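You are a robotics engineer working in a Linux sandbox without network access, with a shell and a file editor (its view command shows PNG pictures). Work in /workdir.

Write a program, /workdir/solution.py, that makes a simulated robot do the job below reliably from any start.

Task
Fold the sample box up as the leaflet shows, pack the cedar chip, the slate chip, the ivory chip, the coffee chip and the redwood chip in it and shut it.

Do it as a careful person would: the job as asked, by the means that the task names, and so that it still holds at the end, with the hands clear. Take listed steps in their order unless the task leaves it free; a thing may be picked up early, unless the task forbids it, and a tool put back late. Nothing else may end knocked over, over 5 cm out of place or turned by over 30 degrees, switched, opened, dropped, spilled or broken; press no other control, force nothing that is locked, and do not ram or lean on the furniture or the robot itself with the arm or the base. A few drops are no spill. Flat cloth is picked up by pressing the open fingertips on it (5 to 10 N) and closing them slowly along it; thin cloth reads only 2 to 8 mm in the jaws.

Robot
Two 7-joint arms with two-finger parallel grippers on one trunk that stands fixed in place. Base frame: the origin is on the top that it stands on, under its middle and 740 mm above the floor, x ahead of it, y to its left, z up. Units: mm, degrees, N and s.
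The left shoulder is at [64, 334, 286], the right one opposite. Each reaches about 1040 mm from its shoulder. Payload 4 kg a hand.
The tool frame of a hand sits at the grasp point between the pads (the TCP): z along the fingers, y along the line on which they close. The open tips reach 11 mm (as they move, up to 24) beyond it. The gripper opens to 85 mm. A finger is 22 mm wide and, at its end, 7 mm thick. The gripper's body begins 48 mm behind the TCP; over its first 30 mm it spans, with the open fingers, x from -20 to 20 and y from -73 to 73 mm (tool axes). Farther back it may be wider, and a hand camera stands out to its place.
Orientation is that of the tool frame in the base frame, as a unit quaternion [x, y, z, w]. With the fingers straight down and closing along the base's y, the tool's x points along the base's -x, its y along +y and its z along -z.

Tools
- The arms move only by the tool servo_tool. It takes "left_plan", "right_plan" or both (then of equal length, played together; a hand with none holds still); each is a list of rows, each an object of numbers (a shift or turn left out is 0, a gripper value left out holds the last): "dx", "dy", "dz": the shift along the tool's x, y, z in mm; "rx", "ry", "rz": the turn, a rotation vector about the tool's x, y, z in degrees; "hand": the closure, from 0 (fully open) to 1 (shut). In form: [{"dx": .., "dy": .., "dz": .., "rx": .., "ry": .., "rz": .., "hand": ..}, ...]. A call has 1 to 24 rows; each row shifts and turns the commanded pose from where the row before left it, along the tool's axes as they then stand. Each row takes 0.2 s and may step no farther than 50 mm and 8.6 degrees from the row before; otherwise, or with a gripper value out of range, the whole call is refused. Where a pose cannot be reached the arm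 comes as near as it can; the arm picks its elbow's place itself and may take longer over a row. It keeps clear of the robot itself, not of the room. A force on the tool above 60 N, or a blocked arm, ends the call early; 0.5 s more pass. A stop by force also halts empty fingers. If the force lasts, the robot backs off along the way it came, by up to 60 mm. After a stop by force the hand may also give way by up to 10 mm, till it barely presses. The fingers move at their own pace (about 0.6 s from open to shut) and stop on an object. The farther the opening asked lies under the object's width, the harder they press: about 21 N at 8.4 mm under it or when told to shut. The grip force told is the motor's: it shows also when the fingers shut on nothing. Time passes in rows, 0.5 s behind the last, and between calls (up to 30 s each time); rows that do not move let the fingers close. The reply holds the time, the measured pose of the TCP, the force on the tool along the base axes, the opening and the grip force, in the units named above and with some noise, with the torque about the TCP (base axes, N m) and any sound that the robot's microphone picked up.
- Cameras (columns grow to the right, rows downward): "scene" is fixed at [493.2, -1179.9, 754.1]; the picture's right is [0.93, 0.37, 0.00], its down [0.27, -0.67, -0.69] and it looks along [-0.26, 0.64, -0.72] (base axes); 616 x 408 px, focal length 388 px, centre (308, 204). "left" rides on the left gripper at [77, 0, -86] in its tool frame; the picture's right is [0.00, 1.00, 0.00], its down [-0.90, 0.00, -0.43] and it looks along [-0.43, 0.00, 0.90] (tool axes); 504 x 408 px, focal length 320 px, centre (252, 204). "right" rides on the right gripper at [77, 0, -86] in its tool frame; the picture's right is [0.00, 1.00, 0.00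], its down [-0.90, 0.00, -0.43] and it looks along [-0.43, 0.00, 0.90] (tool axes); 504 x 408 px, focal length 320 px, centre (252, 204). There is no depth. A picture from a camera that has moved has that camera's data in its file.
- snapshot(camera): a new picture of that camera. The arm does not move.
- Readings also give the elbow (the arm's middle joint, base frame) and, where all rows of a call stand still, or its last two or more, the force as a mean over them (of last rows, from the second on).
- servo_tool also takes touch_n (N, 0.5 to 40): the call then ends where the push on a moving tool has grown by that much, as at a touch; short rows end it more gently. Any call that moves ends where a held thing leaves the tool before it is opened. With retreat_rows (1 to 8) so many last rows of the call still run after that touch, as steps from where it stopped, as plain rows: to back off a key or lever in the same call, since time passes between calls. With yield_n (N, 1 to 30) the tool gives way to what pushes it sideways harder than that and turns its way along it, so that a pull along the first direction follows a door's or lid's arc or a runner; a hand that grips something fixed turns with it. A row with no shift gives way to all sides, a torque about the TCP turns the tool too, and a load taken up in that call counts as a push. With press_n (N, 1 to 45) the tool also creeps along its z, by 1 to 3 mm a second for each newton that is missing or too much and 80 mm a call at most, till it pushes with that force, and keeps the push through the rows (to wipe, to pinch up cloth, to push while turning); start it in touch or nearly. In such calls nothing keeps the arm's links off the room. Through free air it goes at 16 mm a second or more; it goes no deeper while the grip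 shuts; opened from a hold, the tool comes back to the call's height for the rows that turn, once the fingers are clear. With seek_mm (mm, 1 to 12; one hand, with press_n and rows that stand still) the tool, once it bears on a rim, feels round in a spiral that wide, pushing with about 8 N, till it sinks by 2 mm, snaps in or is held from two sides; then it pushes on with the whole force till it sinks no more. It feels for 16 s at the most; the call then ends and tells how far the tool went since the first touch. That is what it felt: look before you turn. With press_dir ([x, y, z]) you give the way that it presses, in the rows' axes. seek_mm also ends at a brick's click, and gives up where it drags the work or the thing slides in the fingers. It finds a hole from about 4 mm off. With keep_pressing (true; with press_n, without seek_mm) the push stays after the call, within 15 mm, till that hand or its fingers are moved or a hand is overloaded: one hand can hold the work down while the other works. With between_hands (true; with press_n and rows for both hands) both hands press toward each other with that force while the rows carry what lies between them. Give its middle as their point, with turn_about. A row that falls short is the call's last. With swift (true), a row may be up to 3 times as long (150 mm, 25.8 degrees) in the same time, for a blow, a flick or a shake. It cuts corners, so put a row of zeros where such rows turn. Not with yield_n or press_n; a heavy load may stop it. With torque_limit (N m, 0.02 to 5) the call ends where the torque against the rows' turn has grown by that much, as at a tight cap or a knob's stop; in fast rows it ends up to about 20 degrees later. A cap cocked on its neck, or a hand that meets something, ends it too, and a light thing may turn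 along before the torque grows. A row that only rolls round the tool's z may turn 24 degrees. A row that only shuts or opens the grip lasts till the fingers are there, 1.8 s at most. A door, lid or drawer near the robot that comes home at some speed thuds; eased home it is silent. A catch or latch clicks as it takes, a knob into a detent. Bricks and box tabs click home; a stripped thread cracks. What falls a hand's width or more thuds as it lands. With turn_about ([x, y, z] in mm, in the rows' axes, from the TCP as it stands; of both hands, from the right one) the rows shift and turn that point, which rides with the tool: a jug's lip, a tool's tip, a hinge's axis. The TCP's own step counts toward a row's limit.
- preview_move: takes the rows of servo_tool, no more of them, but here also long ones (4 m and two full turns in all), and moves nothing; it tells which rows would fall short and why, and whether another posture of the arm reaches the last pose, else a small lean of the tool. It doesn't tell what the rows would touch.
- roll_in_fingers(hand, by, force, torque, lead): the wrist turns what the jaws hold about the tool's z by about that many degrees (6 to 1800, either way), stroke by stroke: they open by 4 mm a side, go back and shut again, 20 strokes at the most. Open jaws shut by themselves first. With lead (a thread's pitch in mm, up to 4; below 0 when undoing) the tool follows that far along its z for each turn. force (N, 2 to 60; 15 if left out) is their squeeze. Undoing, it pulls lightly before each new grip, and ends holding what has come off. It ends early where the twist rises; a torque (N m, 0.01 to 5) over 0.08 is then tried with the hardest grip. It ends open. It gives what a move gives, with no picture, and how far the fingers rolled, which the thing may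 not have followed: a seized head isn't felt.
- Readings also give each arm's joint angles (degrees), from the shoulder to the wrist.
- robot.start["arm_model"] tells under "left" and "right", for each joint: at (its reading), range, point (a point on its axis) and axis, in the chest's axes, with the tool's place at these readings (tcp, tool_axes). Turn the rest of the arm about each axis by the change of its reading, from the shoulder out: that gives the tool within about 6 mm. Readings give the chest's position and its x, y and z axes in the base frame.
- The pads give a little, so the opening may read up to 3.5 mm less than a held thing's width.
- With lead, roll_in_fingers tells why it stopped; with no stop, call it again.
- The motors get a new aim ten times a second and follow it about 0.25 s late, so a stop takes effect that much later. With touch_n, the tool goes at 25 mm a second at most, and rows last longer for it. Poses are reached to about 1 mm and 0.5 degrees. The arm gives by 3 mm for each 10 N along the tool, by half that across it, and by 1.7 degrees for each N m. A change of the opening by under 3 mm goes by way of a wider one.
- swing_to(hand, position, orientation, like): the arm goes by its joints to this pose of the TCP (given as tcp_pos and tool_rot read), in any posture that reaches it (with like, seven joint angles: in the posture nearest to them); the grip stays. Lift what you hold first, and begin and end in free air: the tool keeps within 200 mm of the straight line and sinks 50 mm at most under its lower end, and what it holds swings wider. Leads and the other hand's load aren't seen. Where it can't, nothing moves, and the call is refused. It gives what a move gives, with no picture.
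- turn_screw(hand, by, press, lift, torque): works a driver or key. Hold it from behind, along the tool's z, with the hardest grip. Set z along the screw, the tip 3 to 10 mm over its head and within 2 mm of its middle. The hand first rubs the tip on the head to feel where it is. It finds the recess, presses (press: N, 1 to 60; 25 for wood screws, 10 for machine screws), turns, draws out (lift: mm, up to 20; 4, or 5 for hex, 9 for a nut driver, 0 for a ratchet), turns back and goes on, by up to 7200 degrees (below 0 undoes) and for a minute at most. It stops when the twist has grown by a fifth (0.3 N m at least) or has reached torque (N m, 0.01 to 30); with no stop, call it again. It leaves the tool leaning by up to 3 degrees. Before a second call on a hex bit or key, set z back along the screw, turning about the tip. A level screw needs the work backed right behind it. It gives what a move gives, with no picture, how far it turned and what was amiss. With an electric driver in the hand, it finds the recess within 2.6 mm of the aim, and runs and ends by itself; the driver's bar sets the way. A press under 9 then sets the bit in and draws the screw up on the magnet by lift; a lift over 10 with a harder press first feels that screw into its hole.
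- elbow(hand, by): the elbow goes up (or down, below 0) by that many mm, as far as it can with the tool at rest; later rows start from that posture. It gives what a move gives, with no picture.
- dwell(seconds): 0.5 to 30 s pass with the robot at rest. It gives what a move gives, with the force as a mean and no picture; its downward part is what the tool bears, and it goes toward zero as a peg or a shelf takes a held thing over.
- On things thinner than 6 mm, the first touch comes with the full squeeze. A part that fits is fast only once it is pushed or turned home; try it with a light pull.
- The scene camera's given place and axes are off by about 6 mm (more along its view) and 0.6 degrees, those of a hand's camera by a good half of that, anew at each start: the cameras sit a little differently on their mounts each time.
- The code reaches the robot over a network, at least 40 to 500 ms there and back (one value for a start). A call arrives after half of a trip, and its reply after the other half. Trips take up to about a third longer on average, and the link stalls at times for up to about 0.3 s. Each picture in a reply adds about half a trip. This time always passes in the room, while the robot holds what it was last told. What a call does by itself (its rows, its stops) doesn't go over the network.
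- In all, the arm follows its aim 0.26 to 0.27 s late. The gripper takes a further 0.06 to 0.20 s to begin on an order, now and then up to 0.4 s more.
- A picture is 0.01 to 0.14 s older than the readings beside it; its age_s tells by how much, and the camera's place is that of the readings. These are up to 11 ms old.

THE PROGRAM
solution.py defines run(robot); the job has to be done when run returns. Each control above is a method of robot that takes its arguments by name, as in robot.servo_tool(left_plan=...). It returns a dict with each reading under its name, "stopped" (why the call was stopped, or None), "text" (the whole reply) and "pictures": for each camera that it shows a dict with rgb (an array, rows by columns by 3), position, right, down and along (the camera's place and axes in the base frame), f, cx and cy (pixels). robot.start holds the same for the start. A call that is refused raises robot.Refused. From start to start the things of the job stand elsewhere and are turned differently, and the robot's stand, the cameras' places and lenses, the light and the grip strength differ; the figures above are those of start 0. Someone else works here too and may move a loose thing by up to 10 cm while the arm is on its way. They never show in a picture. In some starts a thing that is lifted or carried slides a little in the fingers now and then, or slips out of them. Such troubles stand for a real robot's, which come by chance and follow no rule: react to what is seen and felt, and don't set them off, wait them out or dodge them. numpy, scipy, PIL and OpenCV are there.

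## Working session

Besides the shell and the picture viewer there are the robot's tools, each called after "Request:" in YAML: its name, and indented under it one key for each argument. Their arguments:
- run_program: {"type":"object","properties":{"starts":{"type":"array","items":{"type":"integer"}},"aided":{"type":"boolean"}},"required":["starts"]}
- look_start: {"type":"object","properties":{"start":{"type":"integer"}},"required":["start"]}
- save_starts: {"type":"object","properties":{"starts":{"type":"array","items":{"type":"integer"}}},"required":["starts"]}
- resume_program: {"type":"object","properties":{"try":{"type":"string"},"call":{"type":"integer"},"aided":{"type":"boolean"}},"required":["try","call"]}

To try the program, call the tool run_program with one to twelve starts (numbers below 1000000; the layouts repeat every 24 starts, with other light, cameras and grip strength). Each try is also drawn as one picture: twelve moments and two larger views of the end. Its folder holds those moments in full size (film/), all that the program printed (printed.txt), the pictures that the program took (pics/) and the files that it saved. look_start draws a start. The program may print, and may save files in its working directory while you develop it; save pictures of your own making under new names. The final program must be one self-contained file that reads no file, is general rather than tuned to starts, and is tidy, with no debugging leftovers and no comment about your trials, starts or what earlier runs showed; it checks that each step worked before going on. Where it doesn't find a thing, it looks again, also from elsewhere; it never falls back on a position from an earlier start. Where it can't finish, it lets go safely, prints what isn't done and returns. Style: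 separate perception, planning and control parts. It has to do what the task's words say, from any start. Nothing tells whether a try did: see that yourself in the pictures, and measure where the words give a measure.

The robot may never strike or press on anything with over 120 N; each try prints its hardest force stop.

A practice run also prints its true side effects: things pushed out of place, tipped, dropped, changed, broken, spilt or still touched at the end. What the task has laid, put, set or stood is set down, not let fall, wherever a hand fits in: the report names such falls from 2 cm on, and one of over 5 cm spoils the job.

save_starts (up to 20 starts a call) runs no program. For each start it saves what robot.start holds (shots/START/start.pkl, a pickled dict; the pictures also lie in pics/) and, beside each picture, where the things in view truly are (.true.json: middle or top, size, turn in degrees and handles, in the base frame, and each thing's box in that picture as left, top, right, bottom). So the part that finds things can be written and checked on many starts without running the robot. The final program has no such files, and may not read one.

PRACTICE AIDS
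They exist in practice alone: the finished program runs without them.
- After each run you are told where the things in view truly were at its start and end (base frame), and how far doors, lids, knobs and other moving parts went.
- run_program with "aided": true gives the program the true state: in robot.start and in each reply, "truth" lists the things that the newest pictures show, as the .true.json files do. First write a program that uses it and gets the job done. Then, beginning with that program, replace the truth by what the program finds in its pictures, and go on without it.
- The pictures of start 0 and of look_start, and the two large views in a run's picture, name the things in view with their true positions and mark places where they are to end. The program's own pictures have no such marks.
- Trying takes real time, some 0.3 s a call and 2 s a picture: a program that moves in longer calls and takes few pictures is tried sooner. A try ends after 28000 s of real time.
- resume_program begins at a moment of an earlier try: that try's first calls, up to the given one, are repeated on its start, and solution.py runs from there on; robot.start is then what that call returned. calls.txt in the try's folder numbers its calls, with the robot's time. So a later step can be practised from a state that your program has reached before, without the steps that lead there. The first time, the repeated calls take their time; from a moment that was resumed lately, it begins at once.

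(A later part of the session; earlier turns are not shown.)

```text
truly, at the end (base frame, mm): sample box middle [304.0, -532.0, 2.0], turned -53.0 degrees; cedar chip middle [262.0, -500.0, 32.0], turned -53.0 degrees; sample box inside top [305.0, -531.0, 3.0], turned -53.0 degrees; sample box lid middle [308.0, -529.0, 49.0], turned to 90.2 degrees (shut 90.0, open 0.0); sample box wall top middle [237.0, -582.0, 50.0], turned to 81.1 degrees (shut 90.0, open 0.0); sample box lid flap middle [244.0, -577.0, 28.0], turned to 95.0 degrees (shut 90.0, open 0.0); sample box inner wall middle [240.0, -580.0, 27.0], turned to 97.9 degrees (shut 90.0, open 0.0); sample box front wall middle [235.0, -584.0, 26.0], turned to 89.5 degrees (shut 90.0, open 0.0); sample box right lid wing middle [370.0, -617.0, 30.0], turned to 87.8 degrees (shut 90.0, open 0.0); sample box back wall middle [373.0, -480.0, 26.0], turned to 90.5 degrees (shut 90.0, open 0.0); sample box right side middle [371.0, -621.0, 26.0], turned to 89.7 degrees (shut 90.0, open 0.0); sample box left lid wing middle [241.0, -445.0, 30.0], turned to 87.8 degrees (shut 90.0, open 0.0); sample box left side middle [237.0, -442.0, 26.0], turned to 89.8 degrees (shut 90.0, open 0.0); sample box left back ear middle [320.0, -414.0, 26.0], turned to 90.0 degrees (shut 90.0, open 0.0); green t-shirt middle [242.0, 54.0, 41.0], its own corners (two of the hem, then the upper outer ends) [[378.0, 10.0, 2.0], [242.0, 35.0, 1.0], [328.0, 131.0, 3.0], [312.0, -25.0, 1.0]], the middle of its top edge [102.0, 63.0, 9.0], 13% lying open; leaflet middle [-65.0, -621.0, 133.0], turned 88.0 degrees
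truly, parts that move: sample box left front ear turns from 90 (shut) to 0 (open) degrees: -0 at the start, -59 to 144.9 on the way, 89.6 at the end; sample box left side turns from 90 (shut) to 0 (open) degrees: 0 at the start, 0 to 154.7 on the way, 89.8 at the end; sample box front wall turns from 90 (shut) to 0 (open) degrees: -0 at the start, -0 to 90 on the way, 89.5 at the end; sample box wall top turns from 90 (shut) to 0 (open) degrees: -0 at the start, -0 to 97.9 on the way, 81.1 at the end; sample box inner wall turns from 90 (shut) to 0 (open) degrees: -0 at the start, -0 to 106.7 on the way, 97.9 at the end; sample box left back ear turns from 90 (shut) to 0 (open) degrees: 0 at the start, -58.9 to 146.3 on the way, 90 at the end; sample box back wall turns from 90 (shut) to 0 (open) degrees: -0 at the start, -2.4 to 90.5 on the way, 90.5 at the end; sample box right front ear turns from 90 (shut) to 0 (open) degrees: -0 at the start, -42.7 to 141.8 on the way, 89.6 at the end
Trying the right side again: the finger slipped off the edge
Trying a chip again: the chip is not to be seen where it was

start 1025: the program ran to its end; ended at 1647 s after 715 calls; force stops 0; side effects: none; picture: runs/101_start1025/film.png
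truly, at the start (base frame, mm): sample box middle [171.0, 545.0, 2.0], turned 33.0 degrees; cedar chip middle [132.0, 233.0, 10.0], turned 179.0 degrees; sample box inside top [170.0, 547.0, 3.0], turned 33.0 degrees; slate chip middle [5.0, 139.0, 10.0], turned 111.0 degrees; ivory chip middle [285.0, 214.0, 10.0], turned -100.0 degrees; coffee chip middle [147.0, 70.0, 10.0], turned 117.0 degrees; redwood chip middle [281.0, 84.0, 10.0], turned 153.0 degrees; leaflet middle [490.0, 461.0, 133.0], turned -96.0 degrees; sample box right front ear middle [346.0, 524.0, 2.0], turned to -0.0 degrees (shut 90.0, open 0.0); sample box right side middle [285.0, 619.0, 2.0], turned to 0.0 degrees (shut 90.0, open 0.0); green t-shirt middle [158.0, -154.0, 41.0], its own corners (two of the hem, then the upper outer ends) [[22.0, -110.0, 2.0], [158.0, -135.0, 1.0], [72.0, -231.0, 3.0], [88.0, -75.0, 1.0]], the middle of its top edge [298.0, -163.0, 9.0], 13% lying open; sample box right back ear middle [225.0, 711.0, 2.0], turned to 0.0 degrees (shut 90.0, open 0.0); sample box front wall middle [231.0, 452.0, 2.0], turned to -0.0 degrees (shut 90.0, open 0.0); sample box wall top middle [246.0, 429.0, 2.0], turned to 0.0 degrees (shut 90.0, open 0.0); sample box inner wall middle [260.0, 407.0, 2.0], turned to 0.0 degrees (shut 90.0, open 0.0); sample box back wall middle [111.0, 638.0, 2.0], turned to 0.0 degrees (shut 90.0, open 0.0)
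truly, at the end (base frame, mm): sample box middle [264.0, 140.0, 2.0], turned -145.0 degrees; cedar chip middle [208.0, 133.0, 32.0], turned -145.0 degrees; sample box inside top [265.0, 139.0, 3.0], turned -145.0 degrees; slate chip middle [290.0, 193.0, 32.0], turned -148.0 degrees; ivory chip middle [289.0, 194.0, 13.0], turned -145.0 degrees; coffee chip middle [206.0, 132.0, 13.0], turned 36.0 degrees; sample box lid middle [266.0, 137.0, 49.0], turned to 89.7 degrees (shut 90.0, open 0.0); sample box wall top middle [215.0, 209.0, 50.0], turned to 80.5 degrees (shut 90.0, open 0.0); sample box lid flap middle [220.0, 202.0, 29.0], turned to 92.2 degrees (shut 90.0, open 0.0); sample box inner wall middle [218.0, 205.0, 27.0], turned to 98.5 degrees (shut 90.0, open 0.0); sample box back wall middle [314.0, 70.0, 26.0], turned to 90.5 degrees (shut 90.0, open 0.0); sample box front wall middle [213.0, 211.0, 26.0], turned to 89.5 degrees (shut 90.0, open 0.0); sample box right side middle [173.0, 76.0, 26.0], turned to 89.6 degrees (shut 90.0, open 0.0); sample box left lid wing middle [352.0, 202.0, 31.0], turned to 87.7 degrees (shut 90.0, open 0.0); sample box left side middle [355.0, 205.0, 26.0], turned to 89.2 degrees (shut 90.0, open 0.0); sample box left back ear middle [381.0, 122.0, 26.0], turned to 90.0 degrees (shut 90.0, open 0.0)
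truly, parts that move: sample box right front ear turns from 90 (shut) to 0 (open) degrees: -0 at the start, -50.2 to 140.1 on the way, 89.6 at the end; sample box right side turns from 90 (shut) to 0 (open) degrees: 0 at the start, 0 to 152.2 on the way, 89.6 at the end; sample box right back ear turns from 90 (shut) to 0 (open) degrees: 0 at the start, -50.1 to 146.6 on the way, 89.9 at the end; sample box front wall turns from 90 (shut) to 0 (open) degrees: -0 at the start, -0 to 89.8 on the way, 89.5 at the end; sample box wall top turns from 90 (shut) to 0 (open) degrees: 0 at the start, 0 to 97.6 on the way, 80.5 at the end; sample box inner wall turns from 90 (shut) to 0 (open) degrees: 0 at the start, 0 to 105.4 on the way, 98.5 at the end; sample box back wall turns from 90 (shut) to 0 (open) degrees: 0 at the start, -2.8 to 90.5 on the way, 90.5 at the end; sample box left side turns from 90 (shut) to 0 (open) degrees: 0 at the start, 0 to 155.6 on the way, 89.2 at the end
Looking from elsewhere: the left hand cannot get out of the way
Looking from elsewhere: the left hand cannot get out of the way
Looking from elsewhere: the left hand cannot get out of the way
Trying the right side again: the finger slipped off the edge
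Trying a chip again: the fingers did not get the chip

start 1026: the program ran to its end; ended at 2005 s after 782 calls; force stops 0; side effects: none; picture: runs/101_start1026/film.png
truly, at the start (base frame, mm): sample box middle [318.0, -671.0, 2.0], turned 179.0 degrees; cedar chip middle [283.0, -331.0, 10.0], turned -67.0 degrees; sample box inside top [318.0, -672.0, 3.0], turned 179.0 degrees; slate chip middle [381.0, -377.0, 10.0], turned -84.0 degrees; ivory chip middle [174.0, -216.0, 10.0], turned -12.0 degrees; coffee chip middle [296.0, -231.0, 10.0], turned -48.0 degrees; redwood chip middle [164.0, -332.0, 10.0], turned -3.0 degrees; green t-shirt middle [242.0, -46.0, 41.0], its own corners (two of the hem, then the upper outer ends) [[378.0, -90.0, 2.0], [242.0, -64.0, 1.0], [328.0, 31.0, 3.0], [312.0, -125.0, 1.0]], the middle of its top edge [102.0, -37.0, 9.0], 13% lying open; sample box inner wall middle [321.0, -506.0, 2.0], turned to -0.0 degrees (shut 90.0, open 0.0); sample box left front ear middle [456.0, -561.0, 2.0], turned to -0.0 degrees (shut 90.0, open 0.0); sample box wall top middle [321.0, -532.0, 2.0], turned to -0.0 degrees (shut 90.0, open 0.0); sample box front wall middle [320.0, -560.0, 2.0], turned to -0.0 degrees (shut 90.0, open 0.0); sample box left side middle [454.0, -673.0, 2.0], turned to 0.0 degrees (shut 90.0, open 0.0); sample box right front ear middle [185.0, -556.0, 2.0], turned to -0.0 degrees (shut 90.0, open 0.0); sample box right side middle [183.0, -668.0, 2.0], turned to 0.0 degrees (shut 90.0, open 0.0)
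truly, at the end (base frame, mm): sample box middle [258.0, -495.0, 2.0], turned -64.0 degrees; sample box inside top [260.0, -494.0, 3.0], turned -64.0 degrees; ivory chip middle [220.0, -454.0, 32.0], turned -65.0 degrees; redwood chip middle [293.0, -477.0, 13.0], turned 116.0 degrees; sample box lid middle [262.0, -493.0, 47.0], turned to 90.9 degrees (shut 90.0, open 0.0); sample box wall top middle [183.0, -532.0, 50.0], turned to 81.3 degrees (shut 90.0, open 0.0); sample box lid flap middle [191.0, -527.0, 26.0], turned to 95.5 degrees (shut 90.0, open 0.0); sample box inner wall middle [186.0, -530.0, 27.0], turned to 97.7 degrees (shut 90.0, open 0.0); sample box front wall middle [180.0, -533.0, 26.0], turned to 89.5 degrees (shut 90.0, open 0.0); sample box back wall middle [336.0, -457.0, 26.0], turned to 90.5 degrees (shut 90.0, open 0.0); sample box right lid wing middle [307.0, -591.0, 29.0], turned to 87.8 degrees (shut 90.0, open 0.0); sample box left lid wing middle [212.0, -397.0, 29.0], turned to 87.7 degrees (shut 90.0, open 0.0); sample box right side middle [307.0, -595.0, 26.0], turned to 89.7 degrees (shut 90.0, open 0.0); sample box left side middle [209.0, -394.0, 26.0], turned to 89.3 degrees (shut 90.0, open 0.0); sample box left back ear middle [295.0, -382.0, 26.0], turned to 90.3 degrees (shut 90.0, open 0.0); green t-shirt middle [242.0, -46.0, 41.0], its own corners (two of the hem, then the upper outer ends) [[378.0, -90.0, 2.0], [242.0, -64.0, 1.0], [328.0, 31.0, 3.0], [312.0, -125.0, 1.0]], the middle of its top edge [102.0, -37.0, 9.0], 13% lying open
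truly, parts that move: sample box inner wall turns from 90 (shut) to 0 (open) degrees: -0 at the start, -0 to 106.9 on the way, 97.7 at the end; sample box left front ear turns from 90 (shut) to 0 (open) degrees: -0 at the start, -35.6 to 148.3 on the way, 89.6 at the end; sample box wall top turns from 90 (shut) to 0 (open) degrees: -0 at the start, -0 to 98.1 on the way, 81.3 at the end; sample box front wall turns from 90 (shut) to 0 (open) degrees: -0 at the start, -0 to 90.5 on the way, 89.5 at the end; sample box left side turns from 90 (shut) to 0 (open) degrees: 0 at the start, 0 to 148.5 on the way, 89.3 at the end; sample box right front ear turns from 90 (shut) to 0 (open) degrees: -0 at the start, -51.6 to 147 on the way, 89.6 at the end; sample box right side turns from 90 (shut) to 0 (open) degrees: 0 at the start, 0 to 152.5 on the way, 89.7 at the end; sample box right back ear turns from 90 (shut) to 0 (open) degrees: 0 at the start, -51.5 to 147.3 on the way, 89.5 at the end
Looking from elsewhere: the right hand cannot get out of the way
Looking from elsewhere: the right hand cannot get out of the way

start 1027: the program ran to its end; ended at 1561 s after 657 calls; force stops 0; side effects: none; picture: runs/101_start1027/film.png
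truly, at the start (base frame, mm): sample box middle [254.0, -521.0, 2.0], turned -175.0 degrees; cedar chip middle [336.0, -250.0, 10.0], turned 133.0 degrees; sample box inside top [254.0, -523.0, 3.0], turned -175.0 degrees; slate chip middle [414.0, -157.0, 10.0], turned 1.0 degrees; ivory chip middle [133.0, -109.0, 10.0], turned -110.0 degrees; coffee chip middle [274.0, -149.0, 10.0], turned -157.0 degrees; redwood chip middle [122.0, -242.0, 10.0], turned 107.0 degrees; sample box left side middle [389.0, -510.0, 2.0], turned to 0.0 degrees (shut 90.0, open 0.0); sample box left back ear middle [398.0, -620.0, 2.0], turned to 0.0 degrees (shut 90.0, open 0.0); sample box left front ear middle [380.0, -398.0, 2.0], turned to -0.0 degrees (shut 90.0, open 0.0); sample box left lid wing middle [397.0, -729.0, 2.0], turned to 0.0 degrees (shut 90.0, open 0.0); sample box back wall middle [263.0, -631.0, 2.0], turned to -0.0 degrees (shut 90.0, open 0.0); sample box front wall middle [245.0, -411.0, 2.0], turned to -0.0 degrees (shut 90.0, open 0.0); sample box lid middle [272.0, -737.0, 2.0], turned to 0.0 degrees (shut 90.0, open 0.0); sample box wall top middle [243.0, -383.0, 2.0], turned to -0.0 degrees (shut 90.0, open 0.0); sample box inner wall middle [240.0, -357.0, 2.0], turned to -0.0 degrees (shut 90.0, open 0.0)
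truly, at the end (base frame, mm): sample box middle [308.0, -537.0, 2.0], turned -54.0 degrees; sample box inside top [309.0, -536.0, 3.0], turned -54.0 degrees; redwood chip middle [263.0, -503.0, 32.0], turned -53.0 degrees; sample box lid middle [311.0, -534.0, 48.0], turned to 90.4 degrees (shut 90.0, open 0.0); sample box wall top middle [240.0, -586.0, 50.0], turned to 80.7 degrees (shut 90.0, open 0.0); sample box lid flap middle [247.0, -581.0, 27.0], turned to 95.2 degrees (shut 90.0, open 0.0); sample box inner wall middle [243.0, -584.0, 27.0], turned to 98.3 degrees (shut 90.0, open 0.0); sample box front wall middle [237.0, -588.0, 26.0], turned to 89.5 degrees (shut 90.0, open 0.0); sample box left lid wing middle [246.0, -449.0, 30.0], turned to 87.8 degrees (shut 90.0, open 0.0); sample box back wall middle [378.0, -486.0, 26.0], turned to 90.5 degrees (shut 90.0, open 0.0); sample box right lid wing middle [372.0, -623.0, 30.0], turned to 87.8 degrees (shut 90.0, open 0.0); sample box left side middle [242.0, -446.0, 26.0], turned to 89.8 degrees (shut 90.0, open 0.0); sample box right side middle [373.0, -627.0, 26.0], turned to 89.8 degrees (shut 90.0, open 0.0); sample box left back ear middle [326.0, -420.0, 26.0], turned to 90.0 degrees (shut 90.0, open 0.0); green t-shirt middle [242.0, 54.0, 41.0], its own corners (two of the hem, then the upper outer ends) [[378.0, 10.0, 2.0], [242.0, 35.0, 1.0], [328.0, 131.0, 3.0], [312.0, -25.0, 1.0]], the middle of its top edge [102.0, 63.0, 9.0], 13% lying open; leaflet middle [-63.0, -628.0, 133.0], turned 75.0 degrees
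truly, parts that move: sample box left side turns from 90 (shut) to 0 (open) degrees: 0 at the start, 0 to 150.6 on the way, 89.8 at the end; sample box left back ear turns from 90 (shut) to 0 (open) degrees: 0 at the start, -44.2 to 147.6 on the way, 90 at the end; sample box left front ear turns from 90 (shut) to 0 (open) degrees: -0 at the start, -44.3 to 146.9 on the way, 89.6 at the end; sample box left lid wing turns from 90 (shut) to 0 (open) degrees: 0 at the start, 0 to 104.8 on the way, 87.8 at the end; sample box back wall turns from 90 (shut) to 0 (open) degrees: -0 at the start, -2.4 to 90.5 on the way, 90.5 at the end; sample box front wall turns from 90 (shut) to 0 (open) degrees: -0 at the start, -0 to 90 on the way, 89.5 at the end; sample box lid turns from 90 (shut) to 0 (open) degrees: 0 at the start, -2.2 to 90.4 on the way, 90.4 at the end; sample box wall top turns from 90 (shut) to 0 (open) degrees: -0 at the start, -0 to 97.7 on the way, 80.7 at the end

start 1028: the program ran to its end; ended at 1821 s after 747 calls; force stops 0; side effects: none; picture: runs/101_start1028/film.png
truly, at the start (base frame, mm): sample box middle [261.0, -619.0, 2.0], turned 175.0 degrees; cedar chip middle [169.0, -301.0, 10.0], turned 171.0 degrees; sample box inside top [261.0, -621.0, 3.0], turned 175.0 degrees; slate chip middle [299.0, -144.0, 10.0], turned 147.0 degrees; ivory chip middle [344.0, -253.0, 10.0], turned -150.0 degrees; coffee chip middle [168.0, -168.0, 10.0], turned -68.0 degrees; sample box left front ear middle [406.0, -519.0, 2.0], turned to -0.0 degrees (shut 90.0, open 0.0); sample box left side middle [397.0, -631.0, 2.0], turned to 0.0 degrees (shut 90.0, open 0.0); sample box wall top middle [273.0, -482.0, 2.0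], turned to -0.0 degrees (shut 90.0, open 0.0); sample box inner wall middle [275.0, -455.0, 2.0], turned to 0.0 degrees (shut 90.0, open 0.0); sample box front wall middle [271.0, -509.0, 2.0], turned to -0.0 degrees (shut 90.0, open 0.0); sample box left back ear middle [387.0, -741.0, 2.0], turned to 0.0 degrees (shut 90.0, open 0.0); green t-shirt middle [242.0, 54.0, 41.0], its own corners (two of the hem, then the upper outer ends) [[378.0, 10.0, 2.0], [242.0, 36.0, 1.0], [328.0, 131.0, 3.0], [312.0, -25.0, 1.0]], the middle of its top edge [102.0, 63.0, 9.0], 13% lying open; sample box back wall middle [252.0, -730.0, 2.0], turned to 0.0 degrees (shut 90.0, open 0.0); sample box right front ear middle [136.0, -496.0, 2.0], turned to -0.0 degrees (shut 90.0, open 0.0)
truly, at the end (base frame, mm): sample box inside top [318.0, -255.0, 3.0], turned -58.0 degrees; sample box lid middle [320.0, -254.0, 49.0], turned to 90.0 degrees (shut 90.0, open 0.0); sample box wall top middle [245.0, -300.0, 50.0], turned to 80.5 degrees (shut 90.0, open 0.0); sample box lid flap middle [252.0, -296.0, 28.0], turned to 93.3 degrees (shut 90.0, open 0.0); sample box inner wall middle [249.0, -298.0, 27.0], turned to 98.5 degrees (shut 90.0, open 0.0); sample box left lid wing middle [261.0, -163.0, 30.0], turned to 87.7 degrees (shut 90.0, open 0.0); sample box front wall middle [243.0, -302.0, 26.0], turned to 89.5 degrees (shut 90.0, open 0.0); sample box back wall middle [390.0, -211.0, 26.0], turned to 90.5 degrees (shut 90.0, open 0.0); sample box left side middle [258.0, -161.0, 26.0], turned to 89.4 degrees (shut 90.0, open 0.0); sample box right lid wing middle [374.0, -347.0, 30.0], turned to 87.7 degrees (shut 90.0, open 0.0); sample box right side middle [375.0,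 -351.0, 26.0], turned to 89.2 degrees (shut 90.0, open 0.0); leaflet middle [-89.0, -606.0, 133.0], turned 91.0 degrees; brass center boss middle [82.0, -1150.0, 10.0], turned -90.0 degrees; green t-shirt middle [242.0, 54.0, 41.0], its own corners (two of the hem, then the upper outer ends) [[378.0, 10.0, 2.0], [242.0, 36.0, 1.0], [328.0, 131.0, 3.0], [312.0, -25.0, 1.0]], the middle of its top edge [102.0, 63.0, 9.0], 13% lying open; west letter tile middle [167.0, -1150.0, 10.0], turned -100.0 degrees; north letter tile middle [257.0, -1150.0, 10.0], turned 102.0 degrees
truly, parts that move: sample box left front ear turns from 90 (shut) to 0 (open) degrees: -0 at the start, -41.4 to 142.7 on the way, 89.6 at the end; sample box left side turns from 90 (shut) to 0 (open) degrees: 0 at the start, 0 to 149.9 on the way, 89.4 at the end; sample box wall top turns from 90 (shut) to 0 (open) degrees: -0 at the start, -0 to 97.9 on the way, 80.5 at the end; sample box inner wall turns from 90 (shut) to 0 (open) degrees: 0 at the start, 0 to 106.4 on the way, 98.5 at the end; sample box front wall turns from 90 (shut) to 0 (open) degrees: -0 at the start, -0 to 90.5 on the way, 89.5 at the end; sample box left back ear turns from 90 (shut) to 0 (open) degrees: 0 at the start, -41.4 to 151.2 on the way, 89.8 at the end; sample box back wall turns from 90 (shut) to 0 (open) degrees: 0 at the start, -1.3 to 90.5 on the way, 90.5 at the end; sample box right front ear turns from 90 (shut) to 0 (open) degrees: -0 at the start, -48.7 to 153.4 on the way, 89.6 at the end
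Looking from elsewhere: the right hand cannot get out of the way
Looking from elsewhere: the right hand cannot get out of the way
Looking from elsewhere: the right hand cannot get out of the way
Looking from elsewhere: the right hand cannot get out of the way
Looking from elsewhere: the right hand cannot get out of the way
Looking from elsewhere: the right hand cannot get out of the way
Trying the right back ear again: it stands at -9 degrees
Trying a chip again: the chip is not to be seen where it was

start 1029: the program ran to its end; ended at 1552 s after 641 calls; force stops 0; side effects: none; picture: runs/101_start1029/film.png
truly, at the start (base frame, mm): sample box middle [236.0, -461.0, 2.0], turned -176.0 degrees; cedar chip middle [88.0, -191.0, 10.0], turned 15.0 degrees; sample box inside top [236.0, -462.0, 3.0], turned -176.0 degrees; slate chip middle [150.0, -90.0, 10.0], turned -121.0 degrees; ivory chip middle [332.0, -144.0, 10.0], turned -176.0 degrees; coffee chip middle [188.0, -193.0, 10.0], turned 33.0 degrees; redwood chip middle [24.0, -101.0, 10.0], turned 77.0 degrees; green t-shirt middle [192.0, 104.0, 41.0], its own corners (two of the hem, then the upper outer ends) [[328.0, 60.0, 2.0], [192.0, 86.0, 1.0], [278.0, 181.0, 3.0], [262.0, 25.0, 1.0]], the middle of its top edge [52.0, 113.0, 9.0], 13% lying open; sample box left back ear middle [378.0, -562.0, 2.0], turned to 0.0 degrees (shut 90.0, open 0.0); sample box left side middle [371.0, -452.0, 2.0], turned to 0.0 degrees (shut 90.0, open 0.0); sample box left lid wing middle [375.0, -672.0, 2.0], turned to 0.0 degrees (shut 90.0, open 0.0); sample box left front ear middle [364.0, -340.0, 2.0], turned to -0.0 degrees (shut 90.0, open 0.0); sample box back wall middle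 [243.0, -571.0, 2.0], turned to -0.0 degrees (shut 90.0, open 0.0); sample box lid middle [249.0, -677.0, 2.0], turned to 0.0 degrees (shut 90.0, open 0.0); sample box inner wall middle [226.0, -296.0, 2.0], turned to -0.0 degrees (shut 90.0, open 0.0); sample box wall top middle [227.0, -323.0, 2.0], turned to -0.0 degrees (shut 90.0, open 0.0)
truly, at the end (base frame, mm): sample box middle [275.0, -248.0, 2.0], turned -37.0 degrees; cedar chip middle [312.0, -286.0, 13.0], turned 143.0 degrees; sample box inside top [276.0, -247.0, 3.0], turned -37.0 degrees; slate chip middle [222.0, -232.0, 13.0], turned 144.0 degrees; ivory chip middle [343.0, -88.0, 10.0], turned -168.0 degrees; coffee chip middle [298.0, -215.0, 13.0], turned 141.0 degrees; redwood chip middle [312.0, -288.0, 32.0], turned -37.0 degrees; sample box wall top middle [225.0, -315.0, 50.0], turned to 80.3 degrees (shut 90.0, open 0.0); sample box inner wall middle [227.0, -312.0, 27.0], turned to 98.7 degrees (shut 90.0, open 0.0); sample box front wall middle [223.0, -317.0, 26.0], turned to 89.5 degrees (shut 90.0, open 0.0); sample box right side middle [364.0, -315.0, 26.0], turned to 90.1 degrees (shut 90.0, open 0.0); sample box right back ear middle [394.0, -230.0, 25.0], turned to 83.9 degrees (shut 90.0, open 0.0); sample box left side middle [186.0, -181.0, 26.0], turned to 90.1 degrees (shut 90.0, open 0.0); sample box left back ear middle [258.0, -130.0, 25.0], turned to 87.7 degrees (shut 90.0, open 0.0); sample box back wall middle [340.0, -161.0, 12.0], turned to 24.6 degrees (shut 90.0, open 0.0); sample box lid middle [399.0, -84.0, 54.0], turned to -0.9 degrees (shut 90.0, open 0.0)
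truly, parts that move: sample box left back ear turns from 90 (shut) to 0 (open) degrees: 0 at the start, -47 to 150.3 on the way, 87.7 at the end; sample box left side turns from 90 (shut) to 0 (open) degrees: 0 at the start, 0 to 151.3 on the way, 90.1 at the end; sample box left lid wing turns from 90 (shut) to 0 (open) degrees: 0 at the start, 0 to 104.5 on the way, 59.6 at the end; sample box left front ear turns from 90 (shut) to 0 (open) degrees: -0 at the start, -47.1 to 143.2 on the way, 89.6 at the end; sample box back wall turns from 90 (shut) to 0 (open) degrees: -0 at the start, -2.4 to 65.8 on the way, 24.6 at the end; sample box lid turns from 90 (shut) to 0 (open) degrees: 0 at the start, -1.5 to 1.6 on the way, -0.9 at the end; sample box inner wall turns from 90 (shut) to 0 (open) degrees: -0 at the start, -0 to 105.5 on the way, 98.7 at the end; sample box wall top turns from 90 (shut) to 0 (open) degrees: -0 at the start, -0 to 97.9 on the way, 80.3 at the end
Trying a chip again: the chip is not to be seen where it was
Trying a chip again: the chip did not get down to its place
A chip stays where it fell: the chip is not to be seen where it was
A chip stays where it fell: the chip is not to be seen where it was
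A chip stays where it fell: the chip is not to be seen where it was
Not done: packing the chips, shutting the box (Trouble('only 4 chips are in the box')).

start 1030: the program ran to its end; ended at 1332 s after 627 calls; force stops 0; side effects: none; picture: runs/101_start1030/film.png
truly, at the start (base frame, mm): sample box middle [581.0, -249.0, 2.0], turned -167.0 degrees; cedar chip middle [143.0, -159.0, 10.0], turned 21.0 degrees; sample box inside top [582.0, -251.0, 3.0], turned -167.0 degrees; slate chip middle [407.0, 106.0, 10.0], turned 13.0 degrees; ivory chip middle [317.0, -210.0, 10.0], turned 143.0 degrees; coffee chip middle [295.0, -42.0, 10.0], turned 17.0 degrees; redwood chip middle [429.0, -11.0, 10.0], turned -131.0 degrees; sample box right side middle [449.0, -279.0, 2.0], turned to 0.0 degrees (shut 90.0, open 0.0); sample box right back ear middle [473.0, -386.0, 2.0], turned to 0.0 degrees (shut 90.0, open 0.0); sample box right front ear middle [425.0, -169.0, 2.0], turned to -0.0 degrees (shut 90.0, open 0.0); sample box back wall middle [605.0, -357.0, 2.0], turned to -0.0 degrees (shut 90.0, open 0.0); sample box right lid wing middle [506.0, -491.0, 2.0], turned to 0.0 degrees (shut 90.0, open 0.0); sample box front wall middle [557.0, -141.0, 2.0], turned to -0.0 degrees (shut 90.0, open 0.0); leaflet middle [290.0, -567.0, 133.0], turned 137.0 degrees; sample box wall top middle [551.0, -114.0, 2.0], turned to -0.0 degrees (shut 90.0, open 0.0); sample box lid middle [628.0, -460.0, 2.0], turned to 0.0 degrees (shut 90.0, open 0.0)
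truly, at the end (base frame, mm): sample box inside top [304.0, -147.0, 3.0], turned -28.0 degrees; leaflet middle [290.0, -567.0, 133.0], turned 137.0 degrees; sample box lid middle [305.0, -145.0, 48.0], turned to 90.4 degrees (shut 90.0, open 0.0); sample box wall top middle [265.0, -223.0, 50.0], turned to 80.7 degrees (shut 90.0, open 0.0); sample box lid flap middle [269.0, -215.0, 27.0], turned to 95.4 degrees (shut 90.0, open 0.0); sample box inner wall middle [266.0, -219.0, 27.0], turned to 98.3 degrees (shut 90.0, open 0.0); sample box front wall middle [263.0, -226.0, 26.0], turned to 89.5 degrees (shut 90.0, open 0.0); sample box left lid wing middle [209.0, -97.0, 30.0], turned to 87.8 degrees (shut 90.0, open 0.0); sample box back wall middle [343.0, -72.0, 26.0], turned to 90.5 degrees (shut 90.0, open 0.0); sample box left side middle [204.0, -97.0, 26.0], turned to 89.7 degrees (shut 90.0, open 0.0); sample box right lid wing middle [399.0, -197.0, 30.0], turned to 87.8 degrees (shut 90.0, open 0.0); sample box right side middle [402.0, -200.0, 26.0], turned to 89.8 degrees (shut 90.0, open 0.0); green t-shirt middle [133.0, 138.0, 41.0], its own corners (two of the hem, then the upper outer ends) [[260.0, 204.0, 2.0], [146.0, 125.0, 1.0], [139.0, 254.0, 3.0], [238.0, 132.0, 1.0]], the middle of its top edge [27.0, 46.0, 9.0], 13% lying open
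truly, parts that move: sample box right side turns from 90 (shut) to 0 (open) degrees: 0 at the start, 0 to 146.5 on the way, 89.8 at the end; sample box right back ear turns from 90 (shut) to 0 (open) degrees: 0 at the start, -27.9 to 148.1 on the way, 90 at the end; sample box right front ear turns from 90 (shut) to 0 (open) degrees: -0 at the start, -27.9 to 145.5 on the way, 89.6 at the end; sample box back wall turns from 90 (shut) to 0 (open) degrees: -0 at the start, -2.3 to 90.5 on the way, 90.5 at the end; sample box right lid wing turns from 90 (shut) to 0 (open) degrees: 0 at the start, 0 to 98.4 on the way, 87.8 at the end; sample box front wall turns from 90 (shut) to 0 (open) degrees: -0 at the start, -0 to 90.6 on the way, 89.5 at the end; sample box wall top turns from 90 (shut) to 0 (open) degrees: -0 at the start, -0 to 97.6 on the way, 80.7 at the end; sample box lid turns from 90 (shut) to 0 (open) degrees: 0 at the start, -1.3 to 90.4 on the way, 90.4 at the end
```

```bash
cd /workdir; cp -r src /tmp/src_101; cat dev/pv.py; for k in 1020 1022 1029; do ls runs/101_start$k/pics | grep png | sed 's/.png//;s/_scene/s/;s/_left/l/;s/_right/r/' | awk '$0+0>480' | tr '\n' ' '; echo; done
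```

```text
exec(open('/workdir/dev/lib.py').read())
ims=[]
for a in sys.argv[1:]:
    r,ns=a.split(':')
    for n in ns.split(','):
        S=pickle.load(open(f'runs/{r.replace("_","_start")}/loc{int(n):04d}.pkl','rb')); V=load_views(S['views'],S['mounts'])
        for v in V:
            im=draw(v,None,1); cv2.putText(im,f'{r}:{n} {v.camera}',(5,20),0,.6,(0,255,255),2); ims.append(im[:,:504] if v.camera!='scene' else im[:,56:560])
sheet(ims,3 if len(ims)>4 or len(ims)==3 else 2)
491s 492r 500r 501s 503s 504r 509s 510r 518s 519l 522s 523l 529r 530s 540r 551r 552s 554l 560r 570s 571r 576r 583r 593s 594r 599r 606r 617s 618r 623r 632r 643s 644r 649r 651s 652r 656s 657r 663l 672r 673s 680r 685r 692r 
487r 488s 492r 497r 502r 505r 507r 511r 514r 518r 527s 528r 531r 532s 540r 547r 553s 554r 559r 562r 571s 572r 577r 579s 580r 584s 585r 590l 598s 599l 604l 607r 612r 
483r 489r 490s 493l 502r 513s 514r 523r 524s 528r 532r 534r 537r 540r 544r 547r 553r 556r 559r 563r 572r 583s 584r 589r 594r 603s 604r 609r 618r 629s 630r 635r 638s 639r 643s 644r 651l 661s 662l 667l 670r 672l 
```

View /workdir/runs/101_start1020/film.png

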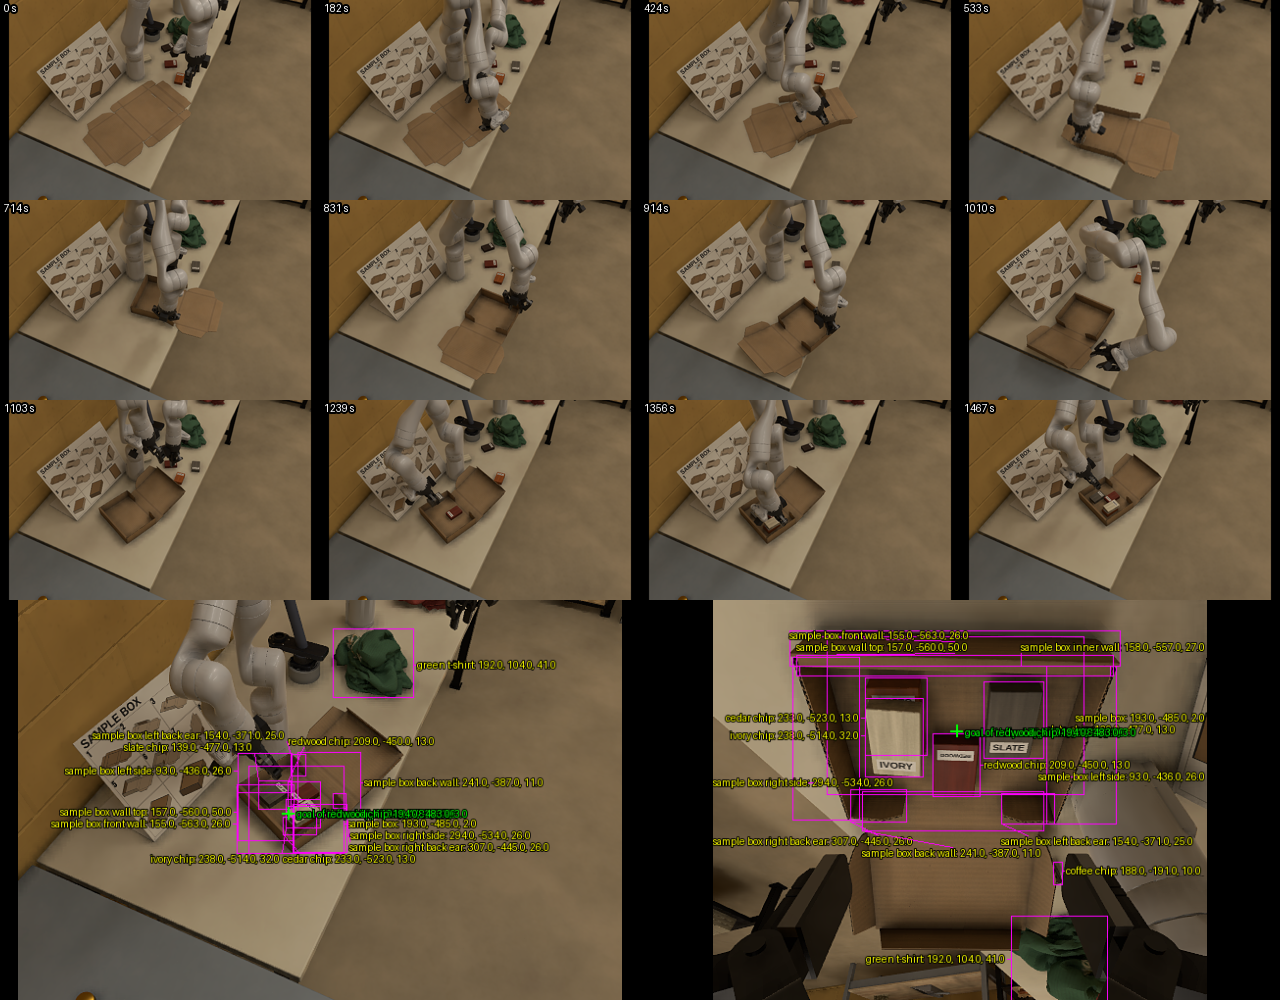

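```bash
cd /workdir; cat > dev/pp.py <<'E'
import cv2,numpy as np,sys,glob
ims=[]
for a in sys.argv[1:]:
    r,ns=a.split(':')
    for n in ns.split(','):
        f=glob.glob(f'/workdir/runs/{r.replace("_","_start")}/pics/{int(n):03d}_*.png')[0]; im=cv2.imread(f); im=im[:,56:560].copy() if 'scene' in f else im
        ims.append(cv2.putText(im,f'{r}:{n}',(5,20),0,.7,(0,255,255),2))
c=4 if len(ims)>9 else 3; ims+=[ims[0]*0]*(-len(ims)%c)
im=np.vstack([np.hstack(ims[i:i+c]) for i in range(0,len(ims),c)])
if c==4: im=cv2.resize(im,None,fx=.8,fy=.8,interpolation=cv2.INTER_AREA)
cv2.imwrite('/workdir/pics/a.png',im)
E
python dev/pp.py 101_1020:529,530,540,552,554,560,649,651,656,657,663,672,673,680,685,692; awk '$1>=500{printf "%s %s %s; ",$1,$2,substr($4,1,5)}' runs/101_start1020/calls.txt
```

```text
500 1112.4 servo; 501 1117.1 servo; 502 1119.5 swing; 503 1122.5 servo; 504 1124.0 swing; 505 1125.8 servo; 506 1126.8 swing; 507 1126.9 snaps; 508 1127.9 servo; 509 1129.9 servo; 510 1131.5 servo; 511 1132.8 servo; 512 1134.0 servo; 513 1137.2 servo; 514 1142.7 servo; 515 1144.7 servo; 516 1147.4 swing; 517 1149.2 servo; 518 1149.3 snaps; 519 1149.4 snaps; 520 1153.5 servo; 521 1153.6 snaps; 522 1158.2 servo; 523 1163.4 servo; 524 1165.5 swing; 525 1167.9 servo; 526 1169.2 swing; 527 1169.2 snaps; 528 1170.2 servo; 529 1172.3 servo; 530 1173.9 servo; 531 1175.3 servo; 532 1180.7 servo; 533 1182.5 servo; 534 1185.2 swing; 535 1188.8 servo; 536 1190.1 swing; 537 1190.1 snaps; 538 1190.2 snaps; 539 1191.7 servo; 540 1195.5 servo; 541 1197.4 servo; 542 1200.2 servo; 543 1200.2 snaps; 544 1204.5 servo; 545 1206.2 swing; 546 1209.2 servo; 547 1210.8 swing; 548 1214.2 servo; 549 1215.5 swing; 550 1215.6 snaps; 551 1216.6 servo; 552 1218.6 servo; 553 1220.2 servo; 554 1221.5 servo; 555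 1226.4 servo; 556 1228.3 swing; 557 1233.7 servo; 558 1236.0 swing; 559 1238.9 servo; 560 1239.0 snaps; 561 1239.1 snaps; 562 1240.6 servo; 563 1244.5 servo; 564 1246.5 servo; 565 1249.6 servo; 566 1249.7 snaps; 567 1255.4 servo; 568 1256.8 servo; 569 1259.0 swing; 570 1263.0 servo; 571 1265.0 swing; 572 1267.0 servo; 573 1267.0 snaps; 574 1268.1 servo; 575 1270.0 servo; 576 1271.6 servo; 577 1273.1 servo; 578 1278.6 servo; 579 1280.7 swing; 580 1284.3 servo; 581 1286.0 swing; 582 1288.8 servo; 583 1289.9 swing; 584 1289.9 snaps; 585 1290.0 snaps; 586 1291.5 servo; 587 1295.4 servo; 588 1297.3 servo; 589 1300.3 servo; 590 1300.4 snaps; 591 1304.2 servo; 592 1305.7 swing; 593 1308.5 servo; 594 1310.0 swing; 595 1312.8 servo; 596 1314.2 swing; 597 1317.0 servo; 598 1318.2 swing; 599 1318.2 snaps; 600 1319.3 servo; 601 1321.2 servo; 602 1322.8 servo; 603 1324.2 servo; 604 1329.4 servo; 605 1331.3 swing; 606 1334.7 servo; 607 1336.4 swing; 608 1340.8 servo; 609 1342.3 swing; 610 1342.3 snaps; 611 1342.4 snaps; 612 1343.9 servo; 613 1347.0 servo; 614 1348.9 servo; 615 1351.9 servo; 616 1351.9 snaps; 617 1356.2 servo; 618 1356.3 snaps; 619 1356.4 snaps; 620 1359.8 servo; 621 1362.0 servo; 622 1365.2 servo; 623 1365.2 snaps; 624 1365.3 snaps; 625 1369.6 servo; 626 1373.1 servo; 627 1374.6 swing; 628 1377.2 servo; 629 1378.3 swing; 630 1378.3 snaps; 631 1379.3 servo; 632 1381.3 servo; 633 1382.9 servo; 634 1384.3 servo; 635 1389.9 servo; 636 1392.9 servo; 637 1398.3 servo; 638 1399.9 servo; 639 1400.0 snaps; 640 1400.1 snaps; 641 1402.2 swing; 642 1407.0 servo; 643 1412.4 servo; 644 1417.2 servo; 645 1420.4 swing; 646 1422.2 servo; 647 1422.3 snaps; 648 1428.1 servo; 649 1433.5 servo; 650 1435.9 swing; 651 1437.1 servo; 652 1437.1 snaps; 653 1446.8 servo; 654 1449.3 swing; 655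 1453.1 servo; 656 1455.1 swing; 657 1457.7 servo; 658 1459.1 swing; 659 1459.1 snaps; 660 1460.2 servo; 661 1461.4 servo; 662 1464.6 servo; 663 1467.2 servo; 
```

View /workdir/pics/a.png

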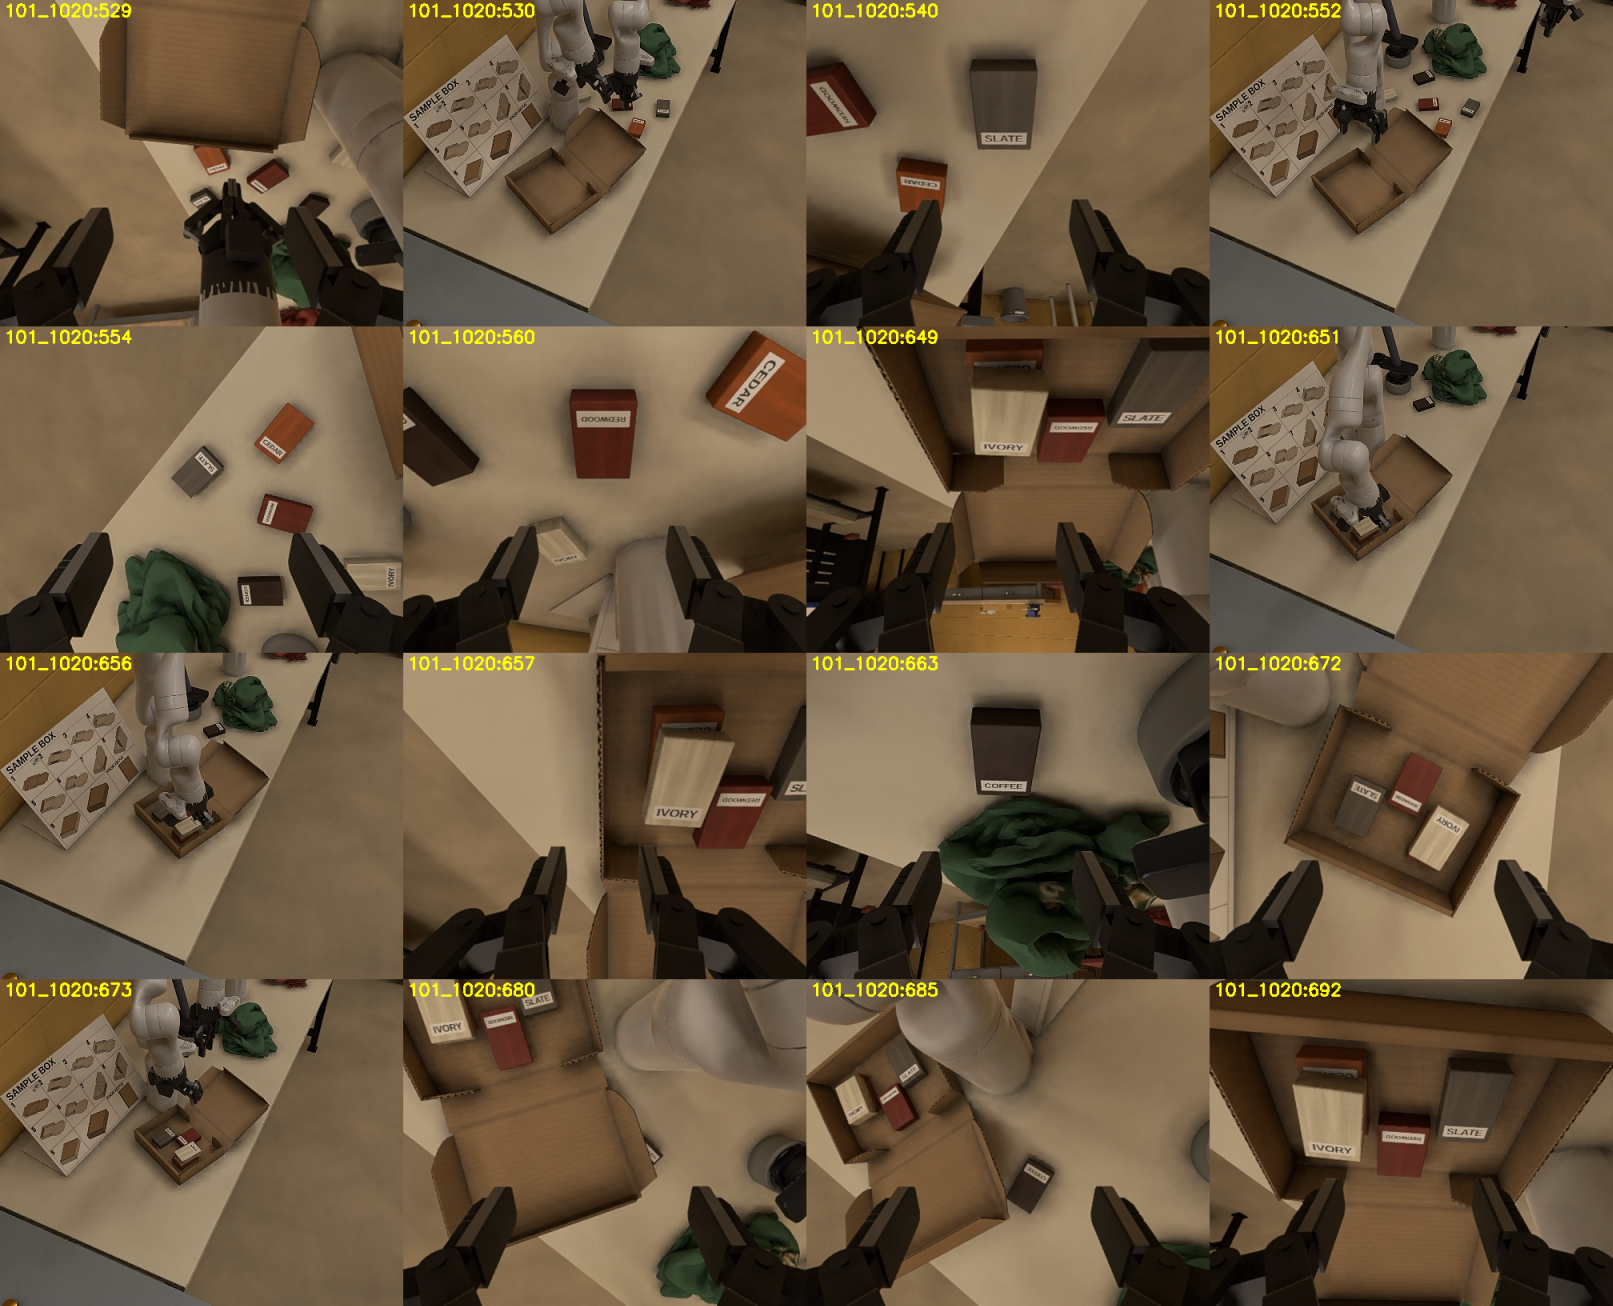

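```bash
cd /workdir; python dev/pp.py 101_1022:577,579,584,585,590,598,599,604,607,612,531,540; cp pics/a.png pics/b.png; awk '$1>=545{printf "%s %s %s; ",$1,$2,substr($4,1,5)}' runs/101_start1022/calls.txt; echo; python dev/pp.py 101_1029:635,638,643,644,651,661,662,667,670,672,523,528;  awk '$1>=600{printf "%s %s %s; ",$1,$2,substr($4,1,5)}' runs/101_start1029/calls.txt
```

```text
545 1196.9 servo; 546 1197.1 snaps; 547 1201.6 servo; 548 1201.7 snaps; 549 1201.9 snaps; 550 1205.5 servo; 551 1208.8 servo; 552 1212.0 servo; 553 1212.1 snaps; 554 1212.3 snaps; 555 1217.8 servo; 556 1221.8 servo; 557 1223.4 swing; 558 1224.8 servo; 559 1225.0 snaps; 560 1226.1 servo; 561 1228.2 servo; 562 1229.8 servo; 563 1231.4 servo; 564 1234.5 servo; 565 1236.3 swing; 566 1241.4 servo; 567 1241.5 snaps; 568 1241.7 snaps; 569 1243.3 servo; 570 1246.7 servo; 571 1248.4 servo; 572 1251.4 servo; 573 1251.5 snaps; 574 1257.0 servo; 575 1258.7 swing; 576 1258.8 snaps; 577 1268.7 servo; 578 1269.5 servo; 579 1271.0 swing; 580 1275.1 servo; 581 1275.2 snaps; 582 1278.6 servo; 583 1281.3 servo; 
600 1458.9 servo; 601 1462.1 servo; 602 1462.3 snaps; 603 1467.9 servo; 604 1469.7 swing; 605 1469.9 snaps; 606 1470.3 snaps; 607 1475.5 servo; 608 1479.9 servo; 609 1483.3 servo; 610 1483.5 snaps; 611 1483.8 snaps; 612 1489.7 servo; 613 1491.2 servo; 614 1492.9 swing; 615 1497.0 servo; 616 1498.8 swing; 617 1500.8 servo; 618 1501.0 snaps; 619 1502.2 servo; 620 1504.3 servo; 621 1506.0 servo; 622 1507.5 servo; 623 1510.8 servo; 624 1512.5 servo; 625 1514.0 swing; 626 1518.3 servo; 627 1520.0 swing; 628 1520.3 snaps; 629 1520.6 snaps; 630 1522.2 servo; 631 1525.5 servo; 632 1527.6 servo; 633 1530.9 servo; 634 1531.2 snaps; 635 1536.3 servo; 636 1538.0 swing; 637 1538.3 snaps; 638 1545.0 servo; 639 1545.3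 snaps; 640 1548.6 servo; 641 1551.5 servo; 
```

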